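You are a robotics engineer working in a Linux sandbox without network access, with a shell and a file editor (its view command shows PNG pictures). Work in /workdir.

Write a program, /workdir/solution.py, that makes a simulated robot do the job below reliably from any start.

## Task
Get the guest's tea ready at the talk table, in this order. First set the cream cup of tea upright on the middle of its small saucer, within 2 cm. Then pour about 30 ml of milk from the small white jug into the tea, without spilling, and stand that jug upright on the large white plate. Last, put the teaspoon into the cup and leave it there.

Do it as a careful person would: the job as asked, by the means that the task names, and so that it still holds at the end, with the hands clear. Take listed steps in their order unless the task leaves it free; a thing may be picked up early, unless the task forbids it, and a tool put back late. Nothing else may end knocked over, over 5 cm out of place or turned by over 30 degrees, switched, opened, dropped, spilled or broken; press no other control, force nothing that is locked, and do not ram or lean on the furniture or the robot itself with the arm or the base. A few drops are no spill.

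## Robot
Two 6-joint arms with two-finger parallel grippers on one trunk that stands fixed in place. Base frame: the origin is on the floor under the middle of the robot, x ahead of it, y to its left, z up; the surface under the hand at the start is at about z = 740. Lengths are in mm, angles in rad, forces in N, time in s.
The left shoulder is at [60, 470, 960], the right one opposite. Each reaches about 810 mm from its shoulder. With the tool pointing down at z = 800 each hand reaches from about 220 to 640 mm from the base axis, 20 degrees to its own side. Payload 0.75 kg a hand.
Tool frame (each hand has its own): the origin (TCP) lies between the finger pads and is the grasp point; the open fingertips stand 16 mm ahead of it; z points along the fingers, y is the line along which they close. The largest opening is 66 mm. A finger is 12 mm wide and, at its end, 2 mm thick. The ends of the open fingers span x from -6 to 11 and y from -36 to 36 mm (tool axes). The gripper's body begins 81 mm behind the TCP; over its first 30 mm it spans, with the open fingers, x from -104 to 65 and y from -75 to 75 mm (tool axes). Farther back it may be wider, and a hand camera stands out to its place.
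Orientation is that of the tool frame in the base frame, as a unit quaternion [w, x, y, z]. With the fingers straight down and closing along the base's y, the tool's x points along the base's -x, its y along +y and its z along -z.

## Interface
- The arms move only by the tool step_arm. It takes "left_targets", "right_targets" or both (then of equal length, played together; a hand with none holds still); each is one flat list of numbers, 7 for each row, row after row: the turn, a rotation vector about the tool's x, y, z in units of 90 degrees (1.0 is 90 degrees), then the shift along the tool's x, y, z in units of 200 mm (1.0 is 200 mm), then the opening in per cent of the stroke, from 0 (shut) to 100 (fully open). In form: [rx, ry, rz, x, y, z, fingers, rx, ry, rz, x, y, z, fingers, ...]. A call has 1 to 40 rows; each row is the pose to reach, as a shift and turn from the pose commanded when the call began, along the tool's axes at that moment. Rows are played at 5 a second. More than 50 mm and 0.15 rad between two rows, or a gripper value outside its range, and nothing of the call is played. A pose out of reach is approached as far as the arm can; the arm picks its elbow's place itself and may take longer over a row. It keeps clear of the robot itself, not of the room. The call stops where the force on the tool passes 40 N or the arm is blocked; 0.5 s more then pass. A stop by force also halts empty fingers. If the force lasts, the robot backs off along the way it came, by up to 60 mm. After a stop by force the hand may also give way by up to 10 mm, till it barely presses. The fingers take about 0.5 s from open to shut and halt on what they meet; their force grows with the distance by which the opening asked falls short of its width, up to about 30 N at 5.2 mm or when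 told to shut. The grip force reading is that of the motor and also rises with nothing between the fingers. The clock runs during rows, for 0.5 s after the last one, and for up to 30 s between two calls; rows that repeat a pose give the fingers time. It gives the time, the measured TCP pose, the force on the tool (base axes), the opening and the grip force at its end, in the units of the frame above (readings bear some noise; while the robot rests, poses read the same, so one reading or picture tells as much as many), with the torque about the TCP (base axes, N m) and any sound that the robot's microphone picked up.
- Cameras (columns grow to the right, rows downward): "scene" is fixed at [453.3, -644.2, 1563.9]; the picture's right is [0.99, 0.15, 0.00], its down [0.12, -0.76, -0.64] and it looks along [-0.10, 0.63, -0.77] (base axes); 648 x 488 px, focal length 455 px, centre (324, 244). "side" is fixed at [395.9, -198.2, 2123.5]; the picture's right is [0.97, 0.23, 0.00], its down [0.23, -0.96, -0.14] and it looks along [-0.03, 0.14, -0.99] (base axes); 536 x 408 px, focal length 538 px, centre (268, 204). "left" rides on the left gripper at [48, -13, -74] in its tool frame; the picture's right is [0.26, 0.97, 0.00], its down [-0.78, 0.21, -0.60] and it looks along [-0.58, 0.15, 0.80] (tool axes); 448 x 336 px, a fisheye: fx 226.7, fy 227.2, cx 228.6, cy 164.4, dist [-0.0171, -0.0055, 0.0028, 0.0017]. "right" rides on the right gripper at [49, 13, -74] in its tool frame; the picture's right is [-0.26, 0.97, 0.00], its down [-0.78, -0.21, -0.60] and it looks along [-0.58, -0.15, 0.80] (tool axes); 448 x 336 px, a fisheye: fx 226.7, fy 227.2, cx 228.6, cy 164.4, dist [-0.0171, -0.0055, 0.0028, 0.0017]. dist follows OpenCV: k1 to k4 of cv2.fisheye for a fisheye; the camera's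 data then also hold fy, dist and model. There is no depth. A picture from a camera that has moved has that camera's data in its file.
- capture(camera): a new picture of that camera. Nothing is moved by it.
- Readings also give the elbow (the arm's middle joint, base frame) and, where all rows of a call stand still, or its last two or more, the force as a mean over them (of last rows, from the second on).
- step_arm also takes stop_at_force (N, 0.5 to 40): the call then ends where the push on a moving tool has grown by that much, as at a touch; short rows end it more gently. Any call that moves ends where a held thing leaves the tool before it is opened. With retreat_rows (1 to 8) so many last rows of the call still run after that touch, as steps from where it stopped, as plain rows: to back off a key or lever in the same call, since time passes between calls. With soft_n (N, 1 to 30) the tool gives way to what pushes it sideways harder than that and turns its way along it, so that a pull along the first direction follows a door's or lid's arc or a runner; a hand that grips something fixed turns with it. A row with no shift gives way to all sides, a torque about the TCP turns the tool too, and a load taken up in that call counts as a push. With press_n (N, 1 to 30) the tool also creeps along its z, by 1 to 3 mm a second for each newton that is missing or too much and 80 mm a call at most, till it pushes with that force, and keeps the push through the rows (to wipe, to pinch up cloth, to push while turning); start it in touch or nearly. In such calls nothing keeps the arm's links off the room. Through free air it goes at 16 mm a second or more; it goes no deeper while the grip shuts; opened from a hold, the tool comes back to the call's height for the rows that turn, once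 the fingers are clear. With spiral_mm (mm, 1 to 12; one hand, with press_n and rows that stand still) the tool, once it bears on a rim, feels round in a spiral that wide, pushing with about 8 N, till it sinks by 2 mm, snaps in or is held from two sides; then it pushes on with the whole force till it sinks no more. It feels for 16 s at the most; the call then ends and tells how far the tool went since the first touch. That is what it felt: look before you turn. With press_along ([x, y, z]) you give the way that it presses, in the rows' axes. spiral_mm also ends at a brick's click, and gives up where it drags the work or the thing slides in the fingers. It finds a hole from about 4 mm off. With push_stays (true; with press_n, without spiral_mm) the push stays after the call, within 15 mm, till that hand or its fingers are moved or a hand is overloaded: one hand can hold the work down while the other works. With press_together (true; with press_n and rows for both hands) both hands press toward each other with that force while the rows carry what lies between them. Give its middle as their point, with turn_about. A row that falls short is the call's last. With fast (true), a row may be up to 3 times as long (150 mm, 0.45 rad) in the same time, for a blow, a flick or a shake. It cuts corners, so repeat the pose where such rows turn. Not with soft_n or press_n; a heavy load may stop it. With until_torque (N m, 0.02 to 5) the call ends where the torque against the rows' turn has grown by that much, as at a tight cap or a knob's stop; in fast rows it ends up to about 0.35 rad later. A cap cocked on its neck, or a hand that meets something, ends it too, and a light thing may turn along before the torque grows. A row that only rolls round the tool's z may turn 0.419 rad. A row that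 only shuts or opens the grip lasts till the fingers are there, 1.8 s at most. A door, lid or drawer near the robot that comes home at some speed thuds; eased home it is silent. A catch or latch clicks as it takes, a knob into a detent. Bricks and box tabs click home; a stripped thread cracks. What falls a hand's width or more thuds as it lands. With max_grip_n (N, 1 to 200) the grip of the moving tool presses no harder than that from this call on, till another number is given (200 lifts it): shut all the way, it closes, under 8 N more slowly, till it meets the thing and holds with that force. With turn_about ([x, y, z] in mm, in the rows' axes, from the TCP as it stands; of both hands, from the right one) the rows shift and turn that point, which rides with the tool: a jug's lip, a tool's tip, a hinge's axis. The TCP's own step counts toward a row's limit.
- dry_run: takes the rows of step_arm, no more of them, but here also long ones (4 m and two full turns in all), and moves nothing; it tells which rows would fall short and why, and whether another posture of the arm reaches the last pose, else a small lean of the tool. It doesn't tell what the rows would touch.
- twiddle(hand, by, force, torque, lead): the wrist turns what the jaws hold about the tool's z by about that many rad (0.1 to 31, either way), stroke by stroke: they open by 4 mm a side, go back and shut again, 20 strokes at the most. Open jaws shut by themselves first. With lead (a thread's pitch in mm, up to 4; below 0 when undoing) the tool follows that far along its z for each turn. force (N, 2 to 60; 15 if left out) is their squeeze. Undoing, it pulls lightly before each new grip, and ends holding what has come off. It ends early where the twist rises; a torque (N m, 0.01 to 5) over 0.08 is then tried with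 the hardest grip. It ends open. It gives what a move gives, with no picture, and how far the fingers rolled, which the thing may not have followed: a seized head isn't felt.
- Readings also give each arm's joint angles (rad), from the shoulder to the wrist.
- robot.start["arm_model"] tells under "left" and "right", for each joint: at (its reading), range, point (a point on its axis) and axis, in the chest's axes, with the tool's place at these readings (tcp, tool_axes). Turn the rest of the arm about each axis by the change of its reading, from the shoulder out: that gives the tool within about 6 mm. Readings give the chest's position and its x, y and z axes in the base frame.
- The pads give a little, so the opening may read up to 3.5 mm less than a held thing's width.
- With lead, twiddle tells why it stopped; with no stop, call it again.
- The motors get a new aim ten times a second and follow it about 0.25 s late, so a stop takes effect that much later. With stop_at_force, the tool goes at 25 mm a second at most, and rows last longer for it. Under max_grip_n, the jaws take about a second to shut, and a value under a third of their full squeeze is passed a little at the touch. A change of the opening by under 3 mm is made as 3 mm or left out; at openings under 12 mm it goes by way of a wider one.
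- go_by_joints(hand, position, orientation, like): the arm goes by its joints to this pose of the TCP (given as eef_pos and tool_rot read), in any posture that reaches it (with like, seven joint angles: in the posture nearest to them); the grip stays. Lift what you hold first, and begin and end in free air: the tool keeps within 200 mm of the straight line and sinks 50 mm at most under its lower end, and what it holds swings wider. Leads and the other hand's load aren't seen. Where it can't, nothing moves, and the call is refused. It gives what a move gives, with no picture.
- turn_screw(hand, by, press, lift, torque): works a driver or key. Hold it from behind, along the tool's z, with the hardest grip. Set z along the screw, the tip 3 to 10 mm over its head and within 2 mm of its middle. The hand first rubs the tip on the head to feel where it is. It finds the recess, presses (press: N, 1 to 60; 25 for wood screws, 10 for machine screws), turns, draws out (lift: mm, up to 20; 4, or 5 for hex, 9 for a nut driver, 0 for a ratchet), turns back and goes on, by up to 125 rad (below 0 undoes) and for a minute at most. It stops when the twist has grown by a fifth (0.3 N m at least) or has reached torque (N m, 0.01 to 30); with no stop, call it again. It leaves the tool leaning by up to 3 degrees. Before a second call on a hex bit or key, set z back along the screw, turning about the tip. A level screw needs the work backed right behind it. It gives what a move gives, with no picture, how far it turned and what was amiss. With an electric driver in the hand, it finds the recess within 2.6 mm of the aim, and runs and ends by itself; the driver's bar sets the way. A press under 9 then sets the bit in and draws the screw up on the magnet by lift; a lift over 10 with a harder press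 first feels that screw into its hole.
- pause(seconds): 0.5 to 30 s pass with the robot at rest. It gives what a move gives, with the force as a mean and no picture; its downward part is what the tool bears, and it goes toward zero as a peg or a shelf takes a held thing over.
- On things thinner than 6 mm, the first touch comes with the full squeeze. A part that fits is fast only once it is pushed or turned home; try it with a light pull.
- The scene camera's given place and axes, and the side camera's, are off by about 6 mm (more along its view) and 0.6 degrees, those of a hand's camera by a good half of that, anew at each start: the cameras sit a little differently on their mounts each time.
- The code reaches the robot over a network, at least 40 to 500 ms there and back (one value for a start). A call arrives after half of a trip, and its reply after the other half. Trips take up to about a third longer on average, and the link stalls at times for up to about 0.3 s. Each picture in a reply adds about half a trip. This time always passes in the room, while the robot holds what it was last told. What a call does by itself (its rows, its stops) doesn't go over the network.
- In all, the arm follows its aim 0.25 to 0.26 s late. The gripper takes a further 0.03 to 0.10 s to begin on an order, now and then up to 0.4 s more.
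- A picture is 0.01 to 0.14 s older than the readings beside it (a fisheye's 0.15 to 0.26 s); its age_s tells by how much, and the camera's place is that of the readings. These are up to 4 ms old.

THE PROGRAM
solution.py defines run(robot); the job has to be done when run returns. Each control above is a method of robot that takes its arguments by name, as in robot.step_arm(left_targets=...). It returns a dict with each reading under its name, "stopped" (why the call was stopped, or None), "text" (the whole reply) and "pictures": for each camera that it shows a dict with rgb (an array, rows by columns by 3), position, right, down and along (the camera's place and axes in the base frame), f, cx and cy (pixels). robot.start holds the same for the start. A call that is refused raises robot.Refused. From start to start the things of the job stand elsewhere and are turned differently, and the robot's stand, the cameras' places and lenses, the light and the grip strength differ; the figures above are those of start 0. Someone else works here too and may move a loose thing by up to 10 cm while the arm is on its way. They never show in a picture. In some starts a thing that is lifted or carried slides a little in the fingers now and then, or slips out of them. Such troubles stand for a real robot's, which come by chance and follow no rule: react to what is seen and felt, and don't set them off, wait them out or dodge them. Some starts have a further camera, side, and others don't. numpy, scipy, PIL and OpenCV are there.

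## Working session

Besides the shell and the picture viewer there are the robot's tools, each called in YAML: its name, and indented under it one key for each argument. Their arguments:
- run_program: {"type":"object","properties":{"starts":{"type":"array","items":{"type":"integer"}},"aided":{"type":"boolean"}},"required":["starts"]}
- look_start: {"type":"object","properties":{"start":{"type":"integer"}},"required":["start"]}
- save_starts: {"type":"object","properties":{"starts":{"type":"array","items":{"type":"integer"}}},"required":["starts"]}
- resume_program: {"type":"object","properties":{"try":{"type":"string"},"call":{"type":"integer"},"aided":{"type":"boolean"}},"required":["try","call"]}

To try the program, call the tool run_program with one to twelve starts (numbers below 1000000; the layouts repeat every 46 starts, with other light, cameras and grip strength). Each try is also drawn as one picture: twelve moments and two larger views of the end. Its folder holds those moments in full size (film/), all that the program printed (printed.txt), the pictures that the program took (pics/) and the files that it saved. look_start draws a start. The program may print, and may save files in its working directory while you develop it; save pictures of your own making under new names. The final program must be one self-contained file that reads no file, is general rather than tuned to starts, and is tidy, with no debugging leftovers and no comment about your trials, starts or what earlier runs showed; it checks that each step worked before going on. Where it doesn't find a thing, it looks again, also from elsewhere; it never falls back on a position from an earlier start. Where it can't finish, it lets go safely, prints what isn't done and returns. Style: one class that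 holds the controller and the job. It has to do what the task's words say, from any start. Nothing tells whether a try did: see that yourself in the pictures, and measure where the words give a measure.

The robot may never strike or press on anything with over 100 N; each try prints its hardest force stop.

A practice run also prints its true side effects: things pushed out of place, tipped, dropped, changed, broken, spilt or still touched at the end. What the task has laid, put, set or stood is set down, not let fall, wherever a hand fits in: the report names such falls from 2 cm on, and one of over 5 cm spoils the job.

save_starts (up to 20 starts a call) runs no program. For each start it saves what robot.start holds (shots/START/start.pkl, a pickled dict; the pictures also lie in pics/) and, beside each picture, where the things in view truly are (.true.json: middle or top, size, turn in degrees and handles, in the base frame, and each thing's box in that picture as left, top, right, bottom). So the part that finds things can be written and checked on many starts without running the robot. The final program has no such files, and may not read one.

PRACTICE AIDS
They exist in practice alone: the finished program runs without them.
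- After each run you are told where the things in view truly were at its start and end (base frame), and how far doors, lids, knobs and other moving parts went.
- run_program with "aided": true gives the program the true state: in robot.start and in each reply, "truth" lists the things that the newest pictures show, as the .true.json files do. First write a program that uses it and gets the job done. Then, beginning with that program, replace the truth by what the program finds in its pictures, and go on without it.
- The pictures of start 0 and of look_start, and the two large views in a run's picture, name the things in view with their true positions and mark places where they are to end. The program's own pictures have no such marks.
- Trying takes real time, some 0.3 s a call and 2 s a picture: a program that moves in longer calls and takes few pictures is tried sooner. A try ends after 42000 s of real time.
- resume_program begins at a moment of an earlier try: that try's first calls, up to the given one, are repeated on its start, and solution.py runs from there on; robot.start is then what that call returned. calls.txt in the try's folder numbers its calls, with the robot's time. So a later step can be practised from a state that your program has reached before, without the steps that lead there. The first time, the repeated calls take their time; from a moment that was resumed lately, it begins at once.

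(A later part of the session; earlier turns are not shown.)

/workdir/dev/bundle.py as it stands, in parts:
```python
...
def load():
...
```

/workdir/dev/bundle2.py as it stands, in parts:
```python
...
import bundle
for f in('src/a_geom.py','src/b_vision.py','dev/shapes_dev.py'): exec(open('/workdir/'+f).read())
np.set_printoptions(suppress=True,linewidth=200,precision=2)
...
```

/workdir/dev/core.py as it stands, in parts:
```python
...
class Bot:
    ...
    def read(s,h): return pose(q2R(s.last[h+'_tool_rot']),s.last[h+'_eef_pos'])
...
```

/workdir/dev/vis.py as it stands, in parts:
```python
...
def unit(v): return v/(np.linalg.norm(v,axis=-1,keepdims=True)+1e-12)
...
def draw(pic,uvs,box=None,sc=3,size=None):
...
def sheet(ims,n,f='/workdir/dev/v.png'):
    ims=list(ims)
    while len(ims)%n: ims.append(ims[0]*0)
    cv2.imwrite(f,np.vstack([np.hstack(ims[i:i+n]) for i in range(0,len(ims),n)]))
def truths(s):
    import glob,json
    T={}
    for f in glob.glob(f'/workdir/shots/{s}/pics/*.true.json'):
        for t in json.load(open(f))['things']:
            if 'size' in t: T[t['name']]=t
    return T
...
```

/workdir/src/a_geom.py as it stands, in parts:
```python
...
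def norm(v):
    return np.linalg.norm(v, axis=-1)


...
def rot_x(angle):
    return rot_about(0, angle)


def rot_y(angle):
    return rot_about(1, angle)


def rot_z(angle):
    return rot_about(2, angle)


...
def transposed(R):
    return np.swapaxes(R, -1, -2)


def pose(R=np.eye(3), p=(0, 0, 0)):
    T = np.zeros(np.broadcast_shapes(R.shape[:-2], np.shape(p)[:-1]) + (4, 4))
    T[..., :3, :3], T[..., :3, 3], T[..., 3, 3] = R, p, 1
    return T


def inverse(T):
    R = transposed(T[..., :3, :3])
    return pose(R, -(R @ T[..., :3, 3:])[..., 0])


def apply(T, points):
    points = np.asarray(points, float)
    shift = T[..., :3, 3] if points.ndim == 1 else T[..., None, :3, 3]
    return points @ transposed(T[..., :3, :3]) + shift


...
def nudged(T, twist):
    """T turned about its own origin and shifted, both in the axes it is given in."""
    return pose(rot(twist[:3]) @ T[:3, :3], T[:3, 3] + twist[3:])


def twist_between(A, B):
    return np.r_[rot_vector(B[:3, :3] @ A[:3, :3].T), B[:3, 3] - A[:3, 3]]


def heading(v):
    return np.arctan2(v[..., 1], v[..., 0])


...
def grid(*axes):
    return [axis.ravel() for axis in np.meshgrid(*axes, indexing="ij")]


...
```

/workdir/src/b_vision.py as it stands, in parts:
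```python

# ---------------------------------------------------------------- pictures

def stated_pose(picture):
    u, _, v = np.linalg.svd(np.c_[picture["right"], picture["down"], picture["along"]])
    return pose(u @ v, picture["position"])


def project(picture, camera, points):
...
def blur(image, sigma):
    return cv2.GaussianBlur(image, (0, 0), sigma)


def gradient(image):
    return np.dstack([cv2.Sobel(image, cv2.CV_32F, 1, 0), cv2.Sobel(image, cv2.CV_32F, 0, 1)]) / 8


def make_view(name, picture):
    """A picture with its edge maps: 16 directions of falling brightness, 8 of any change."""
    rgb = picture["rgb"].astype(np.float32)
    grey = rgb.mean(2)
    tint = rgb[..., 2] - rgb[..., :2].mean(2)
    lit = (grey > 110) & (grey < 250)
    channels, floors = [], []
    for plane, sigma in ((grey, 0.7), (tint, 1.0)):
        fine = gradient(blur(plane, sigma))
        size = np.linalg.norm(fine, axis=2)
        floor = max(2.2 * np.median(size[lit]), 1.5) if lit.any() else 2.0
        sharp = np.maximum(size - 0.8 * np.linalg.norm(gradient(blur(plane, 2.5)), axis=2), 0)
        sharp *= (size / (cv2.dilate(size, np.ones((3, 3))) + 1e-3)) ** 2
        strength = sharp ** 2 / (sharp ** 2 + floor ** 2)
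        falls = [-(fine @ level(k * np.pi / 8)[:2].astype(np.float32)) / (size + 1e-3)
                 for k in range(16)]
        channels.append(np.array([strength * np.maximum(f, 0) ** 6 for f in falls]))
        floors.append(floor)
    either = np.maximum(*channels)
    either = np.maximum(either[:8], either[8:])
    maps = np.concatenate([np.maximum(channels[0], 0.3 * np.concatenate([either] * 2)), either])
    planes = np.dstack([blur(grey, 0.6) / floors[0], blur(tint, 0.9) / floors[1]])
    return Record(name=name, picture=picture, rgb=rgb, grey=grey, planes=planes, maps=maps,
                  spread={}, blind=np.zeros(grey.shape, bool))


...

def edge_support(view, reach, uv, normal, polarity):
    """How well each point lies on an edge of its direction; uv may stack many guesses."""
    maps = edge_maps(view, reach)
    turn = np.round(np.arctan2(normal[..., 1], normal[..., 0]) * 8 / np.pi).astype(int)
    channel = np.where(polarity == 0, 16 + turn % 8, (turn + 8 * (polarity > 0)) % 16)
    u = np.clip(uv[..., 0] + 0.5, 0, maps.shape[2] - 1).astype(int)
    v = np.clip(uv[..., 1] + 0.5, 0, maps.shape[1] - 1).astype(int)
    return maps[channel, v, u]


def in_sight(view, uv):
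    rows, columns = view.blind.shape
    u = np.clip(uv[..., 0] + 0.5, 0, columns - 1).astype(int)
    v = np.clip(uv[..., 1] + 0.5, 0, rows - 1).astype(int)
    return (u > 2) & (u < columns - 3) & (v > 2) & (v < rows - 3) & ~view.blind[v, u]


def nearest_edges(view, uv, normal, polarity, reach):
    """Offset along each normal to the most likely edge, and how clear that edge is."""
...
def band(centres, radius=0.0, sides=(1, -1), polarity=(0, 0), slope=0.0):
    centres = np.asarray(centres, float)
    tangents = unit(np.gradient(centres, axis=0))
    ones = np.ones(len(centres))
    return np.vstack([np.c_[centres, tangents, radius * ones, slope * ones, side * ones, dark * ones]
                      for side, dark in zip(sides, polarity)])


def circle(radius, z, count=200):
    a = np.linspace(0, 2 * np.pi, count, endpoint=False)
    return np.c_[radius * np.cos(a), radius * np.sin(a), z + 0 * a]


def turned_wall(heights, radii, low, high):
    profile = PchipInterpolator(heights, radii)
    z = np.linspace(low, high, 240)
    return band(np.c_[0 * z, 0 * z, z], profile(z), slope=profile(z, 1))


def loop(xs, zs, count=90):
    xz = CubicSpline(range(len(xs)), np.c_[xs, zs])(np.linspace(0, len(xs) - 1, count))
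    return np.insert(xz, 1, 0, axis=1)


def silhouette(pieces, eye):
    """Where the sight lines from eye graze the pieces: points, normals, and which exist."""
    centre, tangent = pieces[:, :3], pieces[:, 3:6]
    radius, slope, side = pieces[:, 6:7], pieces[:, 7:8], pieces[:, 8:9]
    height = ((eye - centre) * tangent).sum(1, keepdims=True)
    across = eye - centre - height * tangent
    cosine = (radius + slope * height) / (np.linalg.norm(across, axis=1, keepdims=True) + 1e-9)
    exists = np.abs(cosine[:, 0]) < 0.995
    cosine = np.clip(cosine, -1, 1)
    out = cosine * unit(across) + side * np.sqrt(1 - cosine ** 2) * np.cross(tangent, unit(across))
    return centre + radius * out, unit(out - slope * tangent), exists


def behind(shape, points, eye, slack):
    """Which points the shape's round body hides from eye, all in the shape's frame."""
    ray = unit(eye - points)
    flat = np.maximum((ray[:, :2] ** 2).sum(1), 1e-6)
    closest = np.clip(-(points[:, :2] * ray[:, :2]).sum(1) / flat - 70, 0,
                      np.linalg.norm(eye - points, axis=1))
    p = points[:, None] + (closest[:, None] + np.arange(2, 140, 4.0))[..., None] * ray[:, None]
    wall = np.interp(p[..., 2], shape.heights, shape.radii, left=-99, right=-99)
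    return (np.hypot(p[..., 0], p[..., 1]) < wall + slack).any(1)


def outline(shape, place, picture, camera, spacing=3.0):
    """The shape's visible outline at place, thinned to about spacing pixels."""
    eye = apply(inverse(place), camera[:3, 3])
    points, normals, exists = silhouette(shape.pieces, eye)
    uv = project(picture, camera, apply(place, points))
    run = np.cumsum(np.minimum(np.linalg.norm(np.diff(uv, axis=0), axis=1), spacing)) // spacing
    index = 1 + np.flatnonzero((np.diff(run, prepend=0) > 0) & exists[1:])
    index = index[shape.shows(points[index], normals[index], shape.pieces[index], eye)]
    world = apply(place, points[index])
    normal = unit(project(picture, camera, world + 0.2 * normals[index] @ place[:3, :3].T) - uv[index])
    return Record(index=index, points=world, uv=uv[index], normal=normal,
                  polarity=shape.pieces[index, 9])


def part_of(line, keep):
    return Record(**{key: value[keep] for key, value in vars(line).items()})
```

```bash
cd /workdir; python3 - <<'E'
s=open('src/b_vision.py').read()
s=s.replace('''def behind(shape, points, eye, slack):
    """Which points the shape's round body hides from eye, all in the shape's frame."""
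    ray = unit(eye - points)
    flat = np.maximum((ray[:, :2] ** 2).sum(1), 1e-6)
    closest = np.clip(-(points[:, :2] * ray[:, :2]).sum(1) / flat - 70, 0,
                      np.linalg.norm(eye - points, axis=1))
    p = points[:, None] + (closest[:, None] + np.arange(2, 140, 4.0))[..., None] * ray[:, None]
    wall = np.interp(p[..., 2], shape.heights, shape.radii, left=-99, right=-99)
    return (np.hypot(p[..., 0], p[..., 1]) < wall + slack).any(1)
''','''def behind(shape, points, eye, slack):
    """Which points the shape's round body hides from eye, all in the shape's frame."""
    ray, half = unit(eye - points), shape.heights[-1] / 2
    size = np.hypot(half, max(shape.radii))
    first = np.clip(((half * UP - points) * ray).sum(1) - size, 2, norm(eye - points))
    p = points[:, None] + (first[:, None] + np.arange(0, 2 * size, 4))[..., None] * ray[:, None]
    wall = np.interp(p[..., 2], shape.heights, shape.radii, left=-99, right=-99)
    return (np.hypot(p[..., 0], p[..., 1]) < wall + slack).any(1)
''')
s=s.replace('''    index = index[shape.shows(points[index], normals[index], shape.pieces[index], eye)]
''','''    if shape.shows:
        index = index[shape.shows(shape, points[index], normals[index], shape.pieces[index], eye)]
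''')
s=s.replace("np.linalg.norm(fine, axis=2)","norm(fine)").replace("np.linalg.norm(gradient(blur(plane, 2.5)), axis=2)","norm(gradient(blur(plane, 2.5)))").replace("np.linalg.norm(np.diff(uv, axis=0), axis=1)","norm(np.diff(uv, axis=0))").replace("(np.linalg.norm(across, axis=1, keepdims=True) + 1e-9)","(norm(across)[:, None] + 1e-9)")
s=s.replace("return Record(index=index, points=world, uv=uv[index], normal=normal,\n                  polarity=shape.pieces[index, 9])","return Record(points=world, uv=uv[index], normal=normal, polarity=shape.pieces[index, 9])")
s+='''

def pixel_slopes(picture, camera, line):
    """How each outline point's pixel moves with the point: n x 2 x 3."""
    return np.stack([project(picture, camera, line.points + 0.01 * axis) - line.uv
                     for axis in np.eye(3)], -1) / 0.01
'''
open('src/b_vision.py','w').write(s)
E
cp src/b_vision.py /tmp/b_new.py
cat > src/c_shapes.py <<'E'


# ---------------------------------------------------------------- the things
# Each stands on z = 0 about its z axis. Handles point along x; the spoon's bowl does too.

def thing(heights, radii, pieces, shows=None, knobs=(), turns=False):
    return Record(heights=heights, radii=radii, pieces=np.vstack(pieces), shows=shows,
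                  knobs=np.reshape(knobs, (-1, 4)), turns=turns)


def knobs_along(centres, radius):
    return np.c_[centres, np.full(len(centres), radius)]


def cup_shape(tea_level=None):
    def shows(shape, points, normals, pieces, eye):
        at_rim = points + (CUP_RIM[1] - points[:, 2:]) / (eye[2] - points[:, 2:]) * (eye - points)
        inside = (norm(at_rim[:, :2]) < CUP_RIM[0] - 3) & (eye[2] > CUP_RIM[1])
        foot_top = (pieces[:, 2] < 15) & (pieces[:, 9] < 0) & (normals[:, 2] > -0.1)
        return np.where(pieces[:, 9] > 0, inside, ~behind(shape, points, eye, -1) & ~foot_top)

    heights, radii = [0, 5, 13, 22, 36, 54, 71], [29, 33, 41.0, 42.3, 42.1, 42.7, 44.3]
    handle = loop([40.1, 52.7, 64, 67.3, 58.1, 40.2], [16.4, 23.6, 34.6, 53.2, 64.4, 61])[9:-9]
    pieces = [turned_wall(heights[2:], radii[2:], 15, 69), band(handle, 4.0),
              band(circle(*CUP_RIM), 1.6, polarity=(0, -1)),
              band(circle(31.7, 13.4), 9.1, (1,), (-1,))]
    if tea_level:
        pieces.append(band(circle(TEA_RADIUS, tea_level), 0, (1,), (1,)))
    return thing(heights, radii, pieces, shows, knobs_along(handle[::8], 6), turns=True)


def jug_shape():
    def shows(shape, points, normals, pieces, eye):
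        under_spout = (pieces[:, 6] > 15) & (points[:, 2] > 76) & (points[:, 0] < -18)
        return ~behind(shape, points, eye, -1) & ~under_spout

    heights = [0, 8, 20, 32, 44, 56, 68, 80, 90, 98]
    radii = [27.2, 30.5, 34.1, 37.0, 36.3, 33.6, 31.3, 29.0, 29.6, 30.5]
    around = np.linspace(-np.pi, np.pi, 200, endpoint=False)
    rim = circle(29.5 + 7.5 * np.exp(-np.abs(around / 0.35) ** 1.8), 99.8)
    handle = loop([33.2, 55.8, 70.3, 64.5, 48.5, 27.7], [33.4, 37.5, 62, 80.1, 87.5, 82.1])[6:-9]
    pieces = [turned_wall(heights, radii, 4, 95), band(rim, 1.2, polarity=(0, -1)),
              band(handle, 5.2)]
    knobs = np.vstack([knobs_along(handle[::6], 6), [-30, 0, 96, 8]])
    return thing(heights, radii, pieces, shows, knobs, turns=True)


def dish_shape(radius, height, lip):
    return thing([0, height + 2], [0.6 * radius, radius + lip],
                 [band(circle(radius, height, 320), lip, (1,), (-1,))])


def glass_shape():
    heights, radii = [0, 150], [33, 37.5]
    return thing(heights, radii, [turned_wall(heights, radii, 5, 145),
                                  band(circle(36.3, 149), 1.0, polarity=(1, 1))])


def spoon_shape():
    a = np.linspace(-155, 155, 70) * DEG
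    bowl = np.c_[47.1 + 21.3 * np.cos(a), 12.9 * np.sin(a) * (1 - 0.11 * np.cos(a)), 9.6 + 0 * a]
    x = np.linspace(-65, 17, 50)
    width, z = PchipInterpolator([-66, -50, -25, 0, 18], [
        [3.5, 2.2], [3.4, 1.6], [2.35, 6.3], [1.2, 11.0], [0.9, 13.5]])(x).T
    a = np.linspace(105, 255, 9) * DEG
    end = np.c_[4 * np.cos(a) - 64, 3.5 * np.sin(a), 2.2 + 0 * a]
    edges = bowl, np.c_[x, width, z][::-1], end, np.c_[x, -width, z]
    knobs = np.vstack([knobs_along(np.c_[x, 0 * x, z][::7], 5), [38, 0, 5, 12], [56, 0, 5, 12]])
    return thing([0, 1], [0, 0], [band(edge, 0.8, (1,), (1,)) for edge in edges],
                 knobs=knobs, turns=True)


def gap_to(shape, place, points):
    """Distance of each point from the thing, taken as solid."""
    local = apply(inverse(place), points)
    z = local[..., 2]
    side = norm(local[..., :2]) - np.interp(z, shape.heights, shape.radii)
    end = np.maximum(z - shape.heights[-1], -z)
    gap = np.hypot(np.maximum(side, 0), np.maximum(end, 0)) + np.minimum(np.maximum(side, end), 0)
    near = gap < 90
    for *centre, radius in shape.knobs:
        gap[near] = np.minimum(gap[near], norm(local[near] - centre) - radius)
    return gap


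CUP_RIM = 42.6, 72.4
TEA_RADIUS = 39.7
TEA_LEVEL = 44.0
E
cat > src/d_arm.py <<'E'


# ---------------------------------------------------------------- the arms

HANDS = {"left": -1.0, "right": 1.0}
UPPER_ARM = np.array([60.0, 0.0, 300.0])
FOREARM, WRIST_TO_TCP = 300.0, 199.8
JOINTS_LOW = np.array([-1.5, -1.0, 0.3, -2.6, 0.2, -2.9])
JOINTS_HIGH = np.array([2.2, 1.12, 2.7, 2.6, 2.1, 2.9])


def shoulder(hand):
    return np.array([60.0, -470.0 * HANDS[hand], 960.0])


def arm_frames(hand, q):
    """The tool's pose, and each joint's axis and a point on it."""
    side = HANDS[hand]
    upper = rot_z(side * q[..., 0]) @ rot_y(q[..., 1])
    fore = upper @ rot_y(q[..., 2] - np.pi / 2) @ rot_x(side * q[..., 3])
    tool = fore @ rot_y(q[..., 4]) @ rot_x(side * q[..., 5]) @ rot_y(np.pi / 2)
    elbow = shoulder(hand) + upper @ UPPER_ARM
    wrist = elbow + FOREARM * fore[..., 0]
    base = shoulder(hand) + 0 * elbow
    axes = [side * UP + 0 * elbow, upper[..., 1], upper[..., 1],
            side * fore[..., 0], fore[..., 1], side * tool[..., 2]]
    return (pose(tool, wrist + WRIST_TO_TCP * tool[..., 2]), np.stack(axes, -2),
            np.stack([base, base, elbow, wrist, wrist, wrist], -2))


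def tool_pose(hand, q):
    return arm_frames(hand, q)[0]


def solve_arm(hand, T):
    """Joint angles for the tool's pose with the wrist bent down; NaN where out of reach."""
    side, upper = HANDS[hand], norm(UPPER_ARM)
    wrist = T[..., :3, 3] - WRIST_TO_TCP * T[..., :3, 2] - shoulder(hand)
    waist, far = heading(wrist), norm(wrist)
    rise = np.arcsin(wrist[..., 2] / far)
    far = np.where(far < upper + FOREARM, far, np.nan)
    lift = np.arccos((upper ** 2 + far ** 2 - FOREARM ** 2) / (2 * upper * far)) + rise
    dip = np.arccos((FOREARM ** 2 + far ** 2 - upper ** 2) / (2 * FOREARM * far)) - rise
    lean = np.arctan2(UPPER_ARM[2], UPPER_ARM[0]) - lift
    M = transposed(rot_z(waist) @ rot_y(dip)) @ T[..., :3, :3] @ rot_y(-np.pi / 2)
    return np.stack([side * waist, lean, dip - lean + np.pi / 2,
                     side * np.arctan2(M[..., 1, 0], -M[..., 2, 0]),
                     np.arccos(np.clip(M[..., 0, 0], -1, 1)),
                     side * np.arctan2(M[..., 0, 1], M[..., 0, 2])], -1)


def joint_margin(q):
    return np.nan_to_num(np.minimum(q - JOINTS_LOW, JOINTS_HIGH - q).min(-1), nan=-9)


def joint_lag(hand, q, way, load):
    """How far weight and friction leave each joint off its command, moving that way."""
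    T, axes, points = arm_frames(hand, q)
    masses = [(1, 0.9, (points[1] + points[2]) / 2), (2, 0.9, (points[2] + points[3]) / 2),
              (5, 0.9, apply(T, [-12, 0, -120])), (5, load, T[:3, 3])]
    torque = 9.81e-3 * sum(mass * (np.cross(centre - points, -UP) * axes).sum(1)
                           * (np.arange(6) <= last) for last, mass, centre in masses)
    forward = [-0.17, 0.04 * torque[1], -0.2, -0.23, -0.15, -0.3]
    back = [0.18, 0.4 + 0.26 * torque[1], 0.7, 0.15, 0.3, 0.15]
    return np.where(way > 0, forward, back) * DEG


def slab(sections, spacing):
    """Points on a body given by rectangles: rows of z, x from, x to, y from, y to."""
    sections = np.array(sections, float)
    spans = np.ptp(sections[:, 0]), np.ptp(sections[:, 1:3]), np.ptp(sections[:, 3:])
    w, u, v = grid(*[np.linspace(0, 1, int(span / spacing) + 2) for span in spans])
    z = sections[0, 0] + w * spans[0]
    x0, x1, y0, y1 = [np.interp(z, sections[:, 0], column) for column in sections[:, 1:].T]
    on_face = (w % 1 == 0) | (u % 1 == 0) | (v % 1 == 0)
    return np.c_[x0 + u * (x1 - x0), y0 + v * (y1 - y0), z][on_face]


def finger_parts(width, spacing):
    """Convex parts of both fingers, in the tool's frame."""
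    sections = [[-81, -26, 18, 7, 26], [-56, -27, 19, 7, 26], [-47, -25, 27, 6.5, 26],
                [-36, -21, 20, 5, 23], [-8, -11, 13, 2.5, 13], [17, -2, 8, 0, 2.3]]
    parts = [slab(sections[i:j], spacing) + [0, width / 2, 0] for i, j in ((0, 4), (3, 6))]
    return parts + [part * [1, -1, 1] for part in parts]


def finger_shape(width):
    """The finger edges that a hand's own camera sees against the room."""
    outer = CubicSpline([0, 0.5, 1], [[8, 2.2, 16.9], [12.9, 13.1, -8], [17.5, 22.2, -30]])
    edges = [outer(np.linspace(1, 0.05, 38)), np.linspace([7.1, 0, 16.9], [-0.8, 0, 16.9], 10),
             np.linspace([-2.1, 0.1, 15.8], [-25.9, 6.7, -50], 59)]
    return thing([0, 1], [0, 0], [band((edge + [0, width / 2, 0]) * [1, side, 1], 0, (side,), (1,))
                                  for side in (1, -1) for edge in edges])


HAND_PARTS = [slab([[-111, -30, 30, -75, 75], [-81, -30, 30, -75, 75]], 25),
              slab([[-115, -104, 0, -40, 40], [-78, -104, 0, -40, 40]], 25),
              slab([[-125, 20, 68, -35, 35], [-68, 30, 68, -35, 35]], 25),
              slab([[-225, -35, 35, -35, 35], [-111, -45, 45, -45, 45]], 35)]
LINK = slab([[0, -35, 35, -35, 35], [300, -35, 35, -35, 35]], 40)


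def arm_parts(hand, q):
    """Convex parts of the arm behind the fingers, in the base frame."""
    T, axes, points = arm_frames(hand, q)
    parts = [apply(T, part) for part in HAND_PARTS]
    for joint in (1, 2):
        along = unit(points[..., joint + 1, :] - points[..., joint, :])
        R = np.stack([np.cross(axes[..., joint, :], along), axes[..., joint, :], along], -1)
        parts.append(apply(pose(R, points[..., joint, :]), LINK))
    return parts
E
cat > src/e_estimate.py <<'E'


# ---------------------------------------------------------------- the controller and the job

class Unfinished(Exception):
    """The job cannot go on."""


def spread(turn, shift):
    """Standard deviations of a pose, from degrees and mm."""
    return np.r_[np.broadcast_to(turn, 3) * DEG, np.broadcast_to(shift, 3)]


JOINT_ERROR = np.array([1.5, 0.9, 0.8, 2.6, 1.6, 2.2]) * DEG
JOINT_PLAY = np.array([0.12, 0.12, 0.15, 0.2, 0.2, 0.25]) * DEG
STANDING = spread([0.05, 0.05, 15], [15, 15, 0.2])
MATCH = 0.38


class TeaService:
    def __init__(self, robot):
        self.robot, self.reading = robot, robot.start
        self.shapes = dict(cup=cup_shape(TEA_LEVEL), saucer=dish_shape(64.8, 16.3, 0.35),
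                           jug=jug_shape(), plate=dish_shape(98.0, 19.5, 1.3),
                           spoon=spoon_shape(), glass=glass_shape())
        self.fixed = [name for name in ("scene", "side") if name in robot.start["pictures"]]
        names = [*self.shapes, *(f"{name} camera" for name in [*self.fixed, *HANDS]),
                 *(f"{hand} {part}" for hand in HANDS for part in ("error", "play"))]
        self.slot = {name: slice(6 * i, 6 * i + 6) for i, name in enumerate(names)}
        self.cov = np.zeros((6 * len(names),) * 2)
        self.value, self.parent, self.arms = {}, {}, {}
        for name in self.fixed:
            self.assume(f"{name} camera", stated_pose(robot.start["pictures"][name]), spread(0.5, 5))
        for hand in HANDS:
            mount = inverse(self.read_pose(hand)) @ stated_pose(robot.start["pictures"][hand])
            self.assume(f"{hand} camera", mount, spread(0.28, 2.8), hand)
            self.assume(f"{hand} error", np.zeros(6), JOINT_ERROR)
            self.assume(f"{hand} play", np.zeros(6), JOINT_PLAY)
            self.arms[hand] = Record(command=self.read_pose(hand), goal=self.read_joints(hand),
                                     way=np.ones(6), lag=np.zeros((2, 6)), grip=100.0, load=0.0)

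    # ------------------------------------------------------------ readings and the estimate

    def read_pose(self, hand):
        w, x, y, z = self.reading[f"{hand}_tool_rot"]
        return pose(Rotation.from_quat([x, y, z, w]).as_matrix(), self.reading[f"{hand}_eef_pos"])

    def read_joints(self, hand):
        return np.delete(self.reading[f"{hand}_joint angles"], 2)

    def width(self, hand):
        return self.reading[f"{hand}_grip_width"]

    def joint_error(self, hand):
        return self.value[f"{hand} error"] + self.value[f"{hand} play"]

    def joints(self, hand):
        return self.read_joints(hand) + self.joint_error(hand)

    def known(self):
        return [name for name in self.shapes if name in self.value]

    def assume(self, name, value, deviation, parent=None):
        slot = self.slot[name]
        self.value[name], self.parent[name] = value, parent
        self.cov[slot] = self.cov[:, slot] = 0
        self.doubt(name, deviation)

    def doubt(self, name, deviation):
        self.cov[self.slot[name], self.slot[name]] += np.diag(deviation ** 2)

    def fade_play(self, hand, travel):
        """What is known of the joints' play holds less, the farther each has turned."""
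        slot, kept = self.slot[f"{hand} play"], np.exp(-(np.abs(travel) + norm(travel)) / 0.4)
        self.value[f"{hand} play"] = self.value[f"{hand} play"] * kept
        self.cov[slot] *= kept[:, None]
        self.cov[:, slot] *= kept
        self.doubt(f"{hand} play", JOINT_PLAY * np.sqrt(1 - kept ** 2))
        self.doubt(f"{hand} error", 0.03 * JOINT_ERROR * np.sqrt(np.abs(travel)))

    def locate(self, name):
        """Pose of a hand, camera or thing, and its motion about the origin per state error."""
        motion = np.zeros((6, len(self.cov)))
        if name is None:
            return np.eye(4), motion
        if name in HANDS:
            T, axes, points = arm_frames(name, self.joints(name))
            for part in ("error", "play"):
                motion[:, self.slot[f"{name} {part}"]] = np.c_[axes, np.cross(points, axes)].T
            return T, motion
        base, motion = self.locate(self.parent[name])
        T, R = base @ self.value[name], base[:3, :3]
        motion[:, self.slot[name]] = np.block([[R, 0 * R], [np.cross(T[:3, 3], R.T).T, R]])
        return T, motion

    def where(self, name):
        return self.locate(name)[0]

    def correct(self, prior, change):
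        for name, value in prior.items():
            step = change[self.slot[name]]
            self.value[name] = value + step if value.ndim == 1 else nudged(value, step)

    # ------------------------------------------------------------ seeing

    def view_of(self, camera, picture):
        """The picture prepared for matching, blind where the robot is in the way."""
        view = make_view(camera, picture)
        eye, blind = self.where(f"{camera} camera"), np.zeros(view.grey.shape, np.uint8)
        for hand in HANDS:
            parts = [apply(self.where(hand), part) for part in finger_parts(self.width(hand), 6)]
            if hand != camera:
                parts += arm_parts(hand, self.joints(hand))
            for part in parts:
                ahead = part[unit(part - eye[:3, 3]) @ eye[:3, 2] > 0.15]
                if len(ahead) > 2:
                    hull = cv2.convexHull(project(picture, eye, ahead).round().astype(np.int32))
                    cv2.fillConvexPoly(blind, hull, 1)
        view.blind = cv2.dilate(blind, np.ones((9, 9), np.uint8)) > 0
        return view

    def visible_line(self, view, name, place, eye, spacing):
        """The part of a thing's outline that the view can show, and what share that is."""
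        line = outline(self.shapes[name], place, view.picture, eye, spacing)
        seen = in_sight(view, line.uv) & (unit(line.points - eye[:3, 3]) @ eye[:3, 2] > 0.2)
        for other in {"cup", "jug", "glass"} & set(self.known()) - {name}:
            frame = inverse(self.where(other))
            seen &= ~behind(self.shapes[other], apply(frame, line.points),
                            apply(frame, eye[:3, 3]), 2)
        return part_of(line, seen), seen.mean() if seen.size else 0.0

    def sightings(self, view, names, spacing=3.0):
        """Expected outlines in the view, each with its pixels' motion per state error."""
        eye, eye_motion = self.locate(f"{view.name} camera")
        lines = {}
        for name in names:
            if name == "fingers":
                place, motion = self.locate(view.name)
                line = outline(finger_shape(self.width(view.name)), place, view.picture, eye)
                line = part_of(line, in_sight(view, line.uv))
            else:
                place, motion = self.locate(name)
                line = self.visible_line(view, name, place, eye, spacing)[0]
            if len(line.uv) * spacing > 24:
                slopes = pixel_slopes(view.picture, eye, line)
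                line.motion = (np.concatenate([np.cross(line.points[:, None], slopes), slopes], -1)
                               @ (motion - eye_motion))
                lines[name] = line
        return lines

    def search(self, view, names, prior, root):
        """The state error, in standard deviations, that best lays the outlines on edges."""
        random, found, scatter = np.random.default_rng(0), np.zeros(root.shape[1]), None
        for stage in range(9):
            lines = self.sightings(view, names, 5.0).values()
            if not lines:
                break
            uv, normal, polarity, motion = [np.concatenate([vars(line)[key] for line in lines])
                                            for key in ("uv", "normal", "polarity", "motion")]
            weight = np.concatenate([np.full(len(line.uv), min(0.8, 25 / len(line.uv)))
                                     for line in lines])
            motion = motion @ root
            across = np.einsum("nc,nck->nk", normal, motion) / np.sqrt(len(uv))
            if scatter is None:
                _, size, ways = np.linalg.svd(across, full_matrices=False)
                scatter = 1.2 * ways[size > 0.2]
            blurred = np.linalg.norm(across @ scatter.T)
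            if blurred < 0.5:
                break
            reach = min([5, 4, 3, 3, 2, 2, 1, 1, 1][stage], int(0.5 * blurred + 0.8))
            steps = random.standard_normal((2500, len(scatter))) @ scatter
            steps[0] = 0
            guesses = uv + (steps @ motion.reshape(-1, len(found)).T).reshape(len(steps), -1, 2)
            score = (edge_support(view, reach, guesses, normal, polarity) @ weight
                     - 0.25 * norm(found + steps) ** 2)
            best = steps[np.argsort(-score)[:40]]
            found = found + best[:5].mean(0)
            scatter = (best - best[:5].mean(0)) * np.sqrt(1.3 / len(best))
            self.correct(prior, root @ found)
        return found

    def fit(self, view, names, search=True):
        """Update the estimate with these things' outlines; tells how well each one matched."""
        size, ways = np.linalg.eigh(self.cov)
        root = ways[:, size > 1e-12] * np.sqrt(size[size > 1e-12])
        prior = dict(self.value)
        found = self.search(view, names, prior, root) if search else np.zeros(root.shape[1])
        for reach, least in ((3.5, 0.25), (3, 0.3), (2.5, MATCH), (2, MATCH), (2, MATCH)):
            information, pull, match = np.eye(len(found)), np.zeros(len(found)), {}
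            for name, line in self.sightings(view, names).items():
                offset, clear = nearest_edges(view, line.uv, line.normal, line.polarity, reach)
                weight = clear / (1 + (2 * offset / reach) ** 2) ** 2
                match[name] = weight.sum() / (len(weight) + 4)
                if match[name] > least:
                    across = np.einsum("nc,nck->nk", line.normal, line.motion) @ root
                    weighted = across.T * weight * min(0.6, 50 / len(weight))
                    information += weighted @ across
                    pull += weighted @ (offset + across @ found)
            found = np.linalg.solve(information, pull)
            self.correct(prior, root @ found)
        self.cov = root @ np.linalg.solve(information, root.T)
        return match
E
cat > dev/lib.py <<'E'
import sys,glob,pickle,time,json
def source(): return ''.join(open(f).read() for f in sorted(glob.glob('/workdir/src/*.py')))
exec(compile(source(),'src','exec'))
import vis
from vis import draw,sheet
np.set_printoptions(suppress=True,linewidth=200,precision=2)
NAMES={'cup':'tea cup','saucer':'saucer','jug':'milk jug','plate':'side plate','spoon':'teaspoon','glass':'tall glass'}
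def tpose(t):
    off={'milk jug':18,'tea cup':13.8}.get(t['name'],0); R=rot_z(np.radians(t['yaw']))
    return pose(R,np.r_[t['centre'][:2],t['foot_top_z'][0]]-R[:,0]*off)
def true_poses(s):
    T=vis.truths(s%46); return {k:tpose(T[n]) for k,n in NAMES.items() if n in T}
def overlay(job,view,size=None,box=None):
    L=job.sightings(view,job.known()); pic=dict(view.picture); rgb=pic['rgb'].copy()
    e=cv2.morphologyEx(view.blind.astype(np.uint8),cv2.MORPH_GRADIENT,np.ones((2,2)))>0; rgb[e]=(0,160,255); pic['rgb']=rgb
    h,w=rgb.shape[:2]; return draw(pic,[(l.uv,(0,0,255)) for l in L.values()] or [(np.zeros((1,2)),(0,0,0))],box=box or (w/2,h/2,w/2),size=size or w)
E
cat > dev/u1.py <<'E'
from lib import *
s=int(sys.argv[1]); L=pickle.load(open(f'runs/005_start{s}/log.pkl','rb')); TP=true_poses(s)
j=TeaService(Record(start=L[0]['r'])); rng=np.random.default_rng(1)
for h in HANDS: print(j.fit(make_view(h,L[0]['r']['pictures'][h]),['fingers']))
for k,T in TP.items(): j.assume(k,nudged(T,rng.normal(size=6)*STANDING*.2),STANDING*.3)
o=[]
for e in L[1:]:
    q={h:j.read_joints(h) for h in HANDS}; j.reading=e['r']
    for h in HANDS: j.fade_play(h,j.read_joints(h)-q[h])
    if e['kind']=='pic':
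        t=time.time(); v=j.view_of(e['cam'],e['pic']); c0=j.where(e['cam']+' camera'); m=j.fit(v,j.known()); d=twist_between(c0,j.where(e['cam']+' camera'))
        print(e['cam'][0],f'{time.time()-t:.1f}s',f'{norm(d[:3])/DEG:.1f} {norm(d[3:]):.1f}',' '.join(f'{k[:3]}{x*100:.0f}' for k,x in m.items()))
        o.append(overlay(j,v,448)[56:392])
for k,T in TP.items(): print(k,twist_between(T,j.where(k))[2:]*[1/DEG,1,1,1])
sheet(o[:3]+o[3::4][:9],4)
E
export OMP_NUM_THREADS=1 PYTHONPATH=/workdir/dev; python3 dev/u1.py 1
```

```text
Traceback (most recent call last):
  File "/workdir/dev/u1.py", line 1, in <module>
    from lib import *
  File "/workdir/dev/lib.py", line 3, in <module>
    exec(compile(source(),'src','exec'))
    ~~~~^^^^^^^^^^^^^^^^^^^^^^^^^^^^^^^^
  File "src", line 9, in <module>
ModuleNotFoundError: No module named 'cv2'
```

View /workdir/dev/v.png

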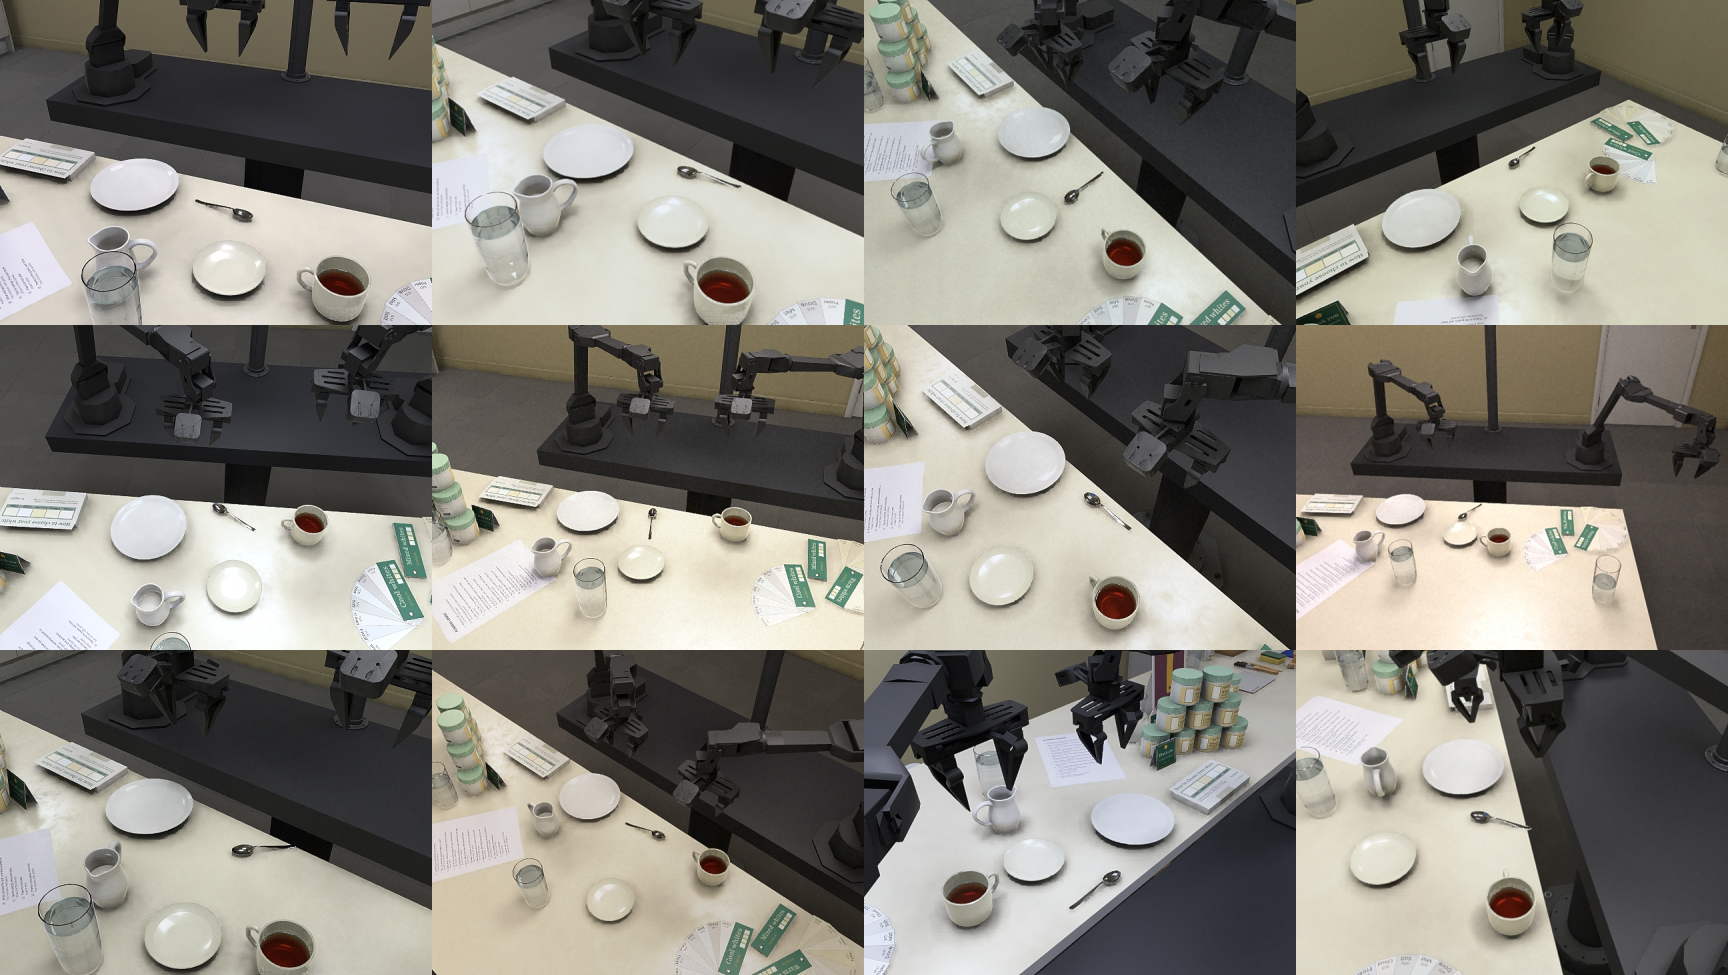

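```bash
cd /workdir; export OMP_NUM_THREADS=1; python3 dev/u1.py 1
```

```text
{'fingers': np.float64(0.9185423783726779)}
{'fingers': np.float64(0.9340267438360782)}
s 0.5s 0.2 3.4 cup84 sau75 jug76 pla90 spo78
l 0.2s 3.0 5.1 cup55 spo55
r 0.2s 1.3 2.3 jug57 pla78 spo66
l 0.2s 0.8 6.9 cup52 sau60
l 0.2s 0.3 1.5 cup70 sau55 spo48
l 0.2s 0.1 1.2 cup61 sau67
l 0.2s 0.2 0.9 cup49 sau52 pla75 spo52
l 0.2s 0.1 1.1 cup45 sau70
l 0.2s 0.3 1.1 sau62 pla81 spo63
l 0.1s 0.2 1.0 cup9 sau47 pla87 spo82
l 0.2s 0.2 0.7 sau68 pla83 spo66
l 0.1s 0.3 0.8 cup37 sau49 pla85 spo81
l 0.2s 0.2 1.2 sau67 pla74 spo65
l 0.2s 0.2 0.6 sau49 jug58 pla85 spo70
l 0.2s 0.3 1.6 cup55 sau51
l 0.1s 0.2 0.3 cup57 sau48 jug49 pla1
l 0.2s 0.2 1.8 cup63 sau45 jug39 pla62 spo69
l 0.2s 0.1 0.3 cup67 sau52 jug53 pla79 spo69
r 0.2s 0.7 0.6 sau33 jug70 pla81
r 0.1s 0.1 0.6 sau52 jug61 pla82
r 0.2s 0.1 0.6 sau72 jug49 pla70
r 0.2s 0.1 0.9 sau61 jug63 spo61
r 0.1s 0.2 0.5 sau61 jug69 spo66
r 0.2s 0.2 0.6 cup72 sau69 jug68 pla85
r 0.2s 0.1 0.4 cup82 sau66 jug65 pla87
r 0.2s 0.1 0.8 sau32 jug69 pla70
r 0.2s 0.2 1.2 cup71 sau33
r 0.2s 0.1 0.5 cup62 sau28
r 0.2s 0.2 1.3 sau55 jug10 pla79 spo78
r 0.2s 0.2 0.8 sau45 pla77 spo75
r 0.1s 0.2 0.8 sau35 jug65 pla86 spo86
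r 0.2s 0.2 0.4 cup64 sau48 jug44 pla75 spo51
r 0.1s 0.2 0.7 sau51 jug55
r 0.1s 0.1 0.3 sau56
r 0.1s 0.1 0.7 pla49
r 0.1s 0.2 0.4 jug66 pla58
r 0.1s 0.2 0.2 sau53 jug68 pla77
cup [-0.03  1.17  0.9   0.02]
saucer [3.58 0.95 0.92 0.04]
jug [-0.14  0.7   1.27 -0.03]
plate [-4.49  0.56  1.39  0.06]
spoon [ 0.11  1.08  1.22 -0.01]
```

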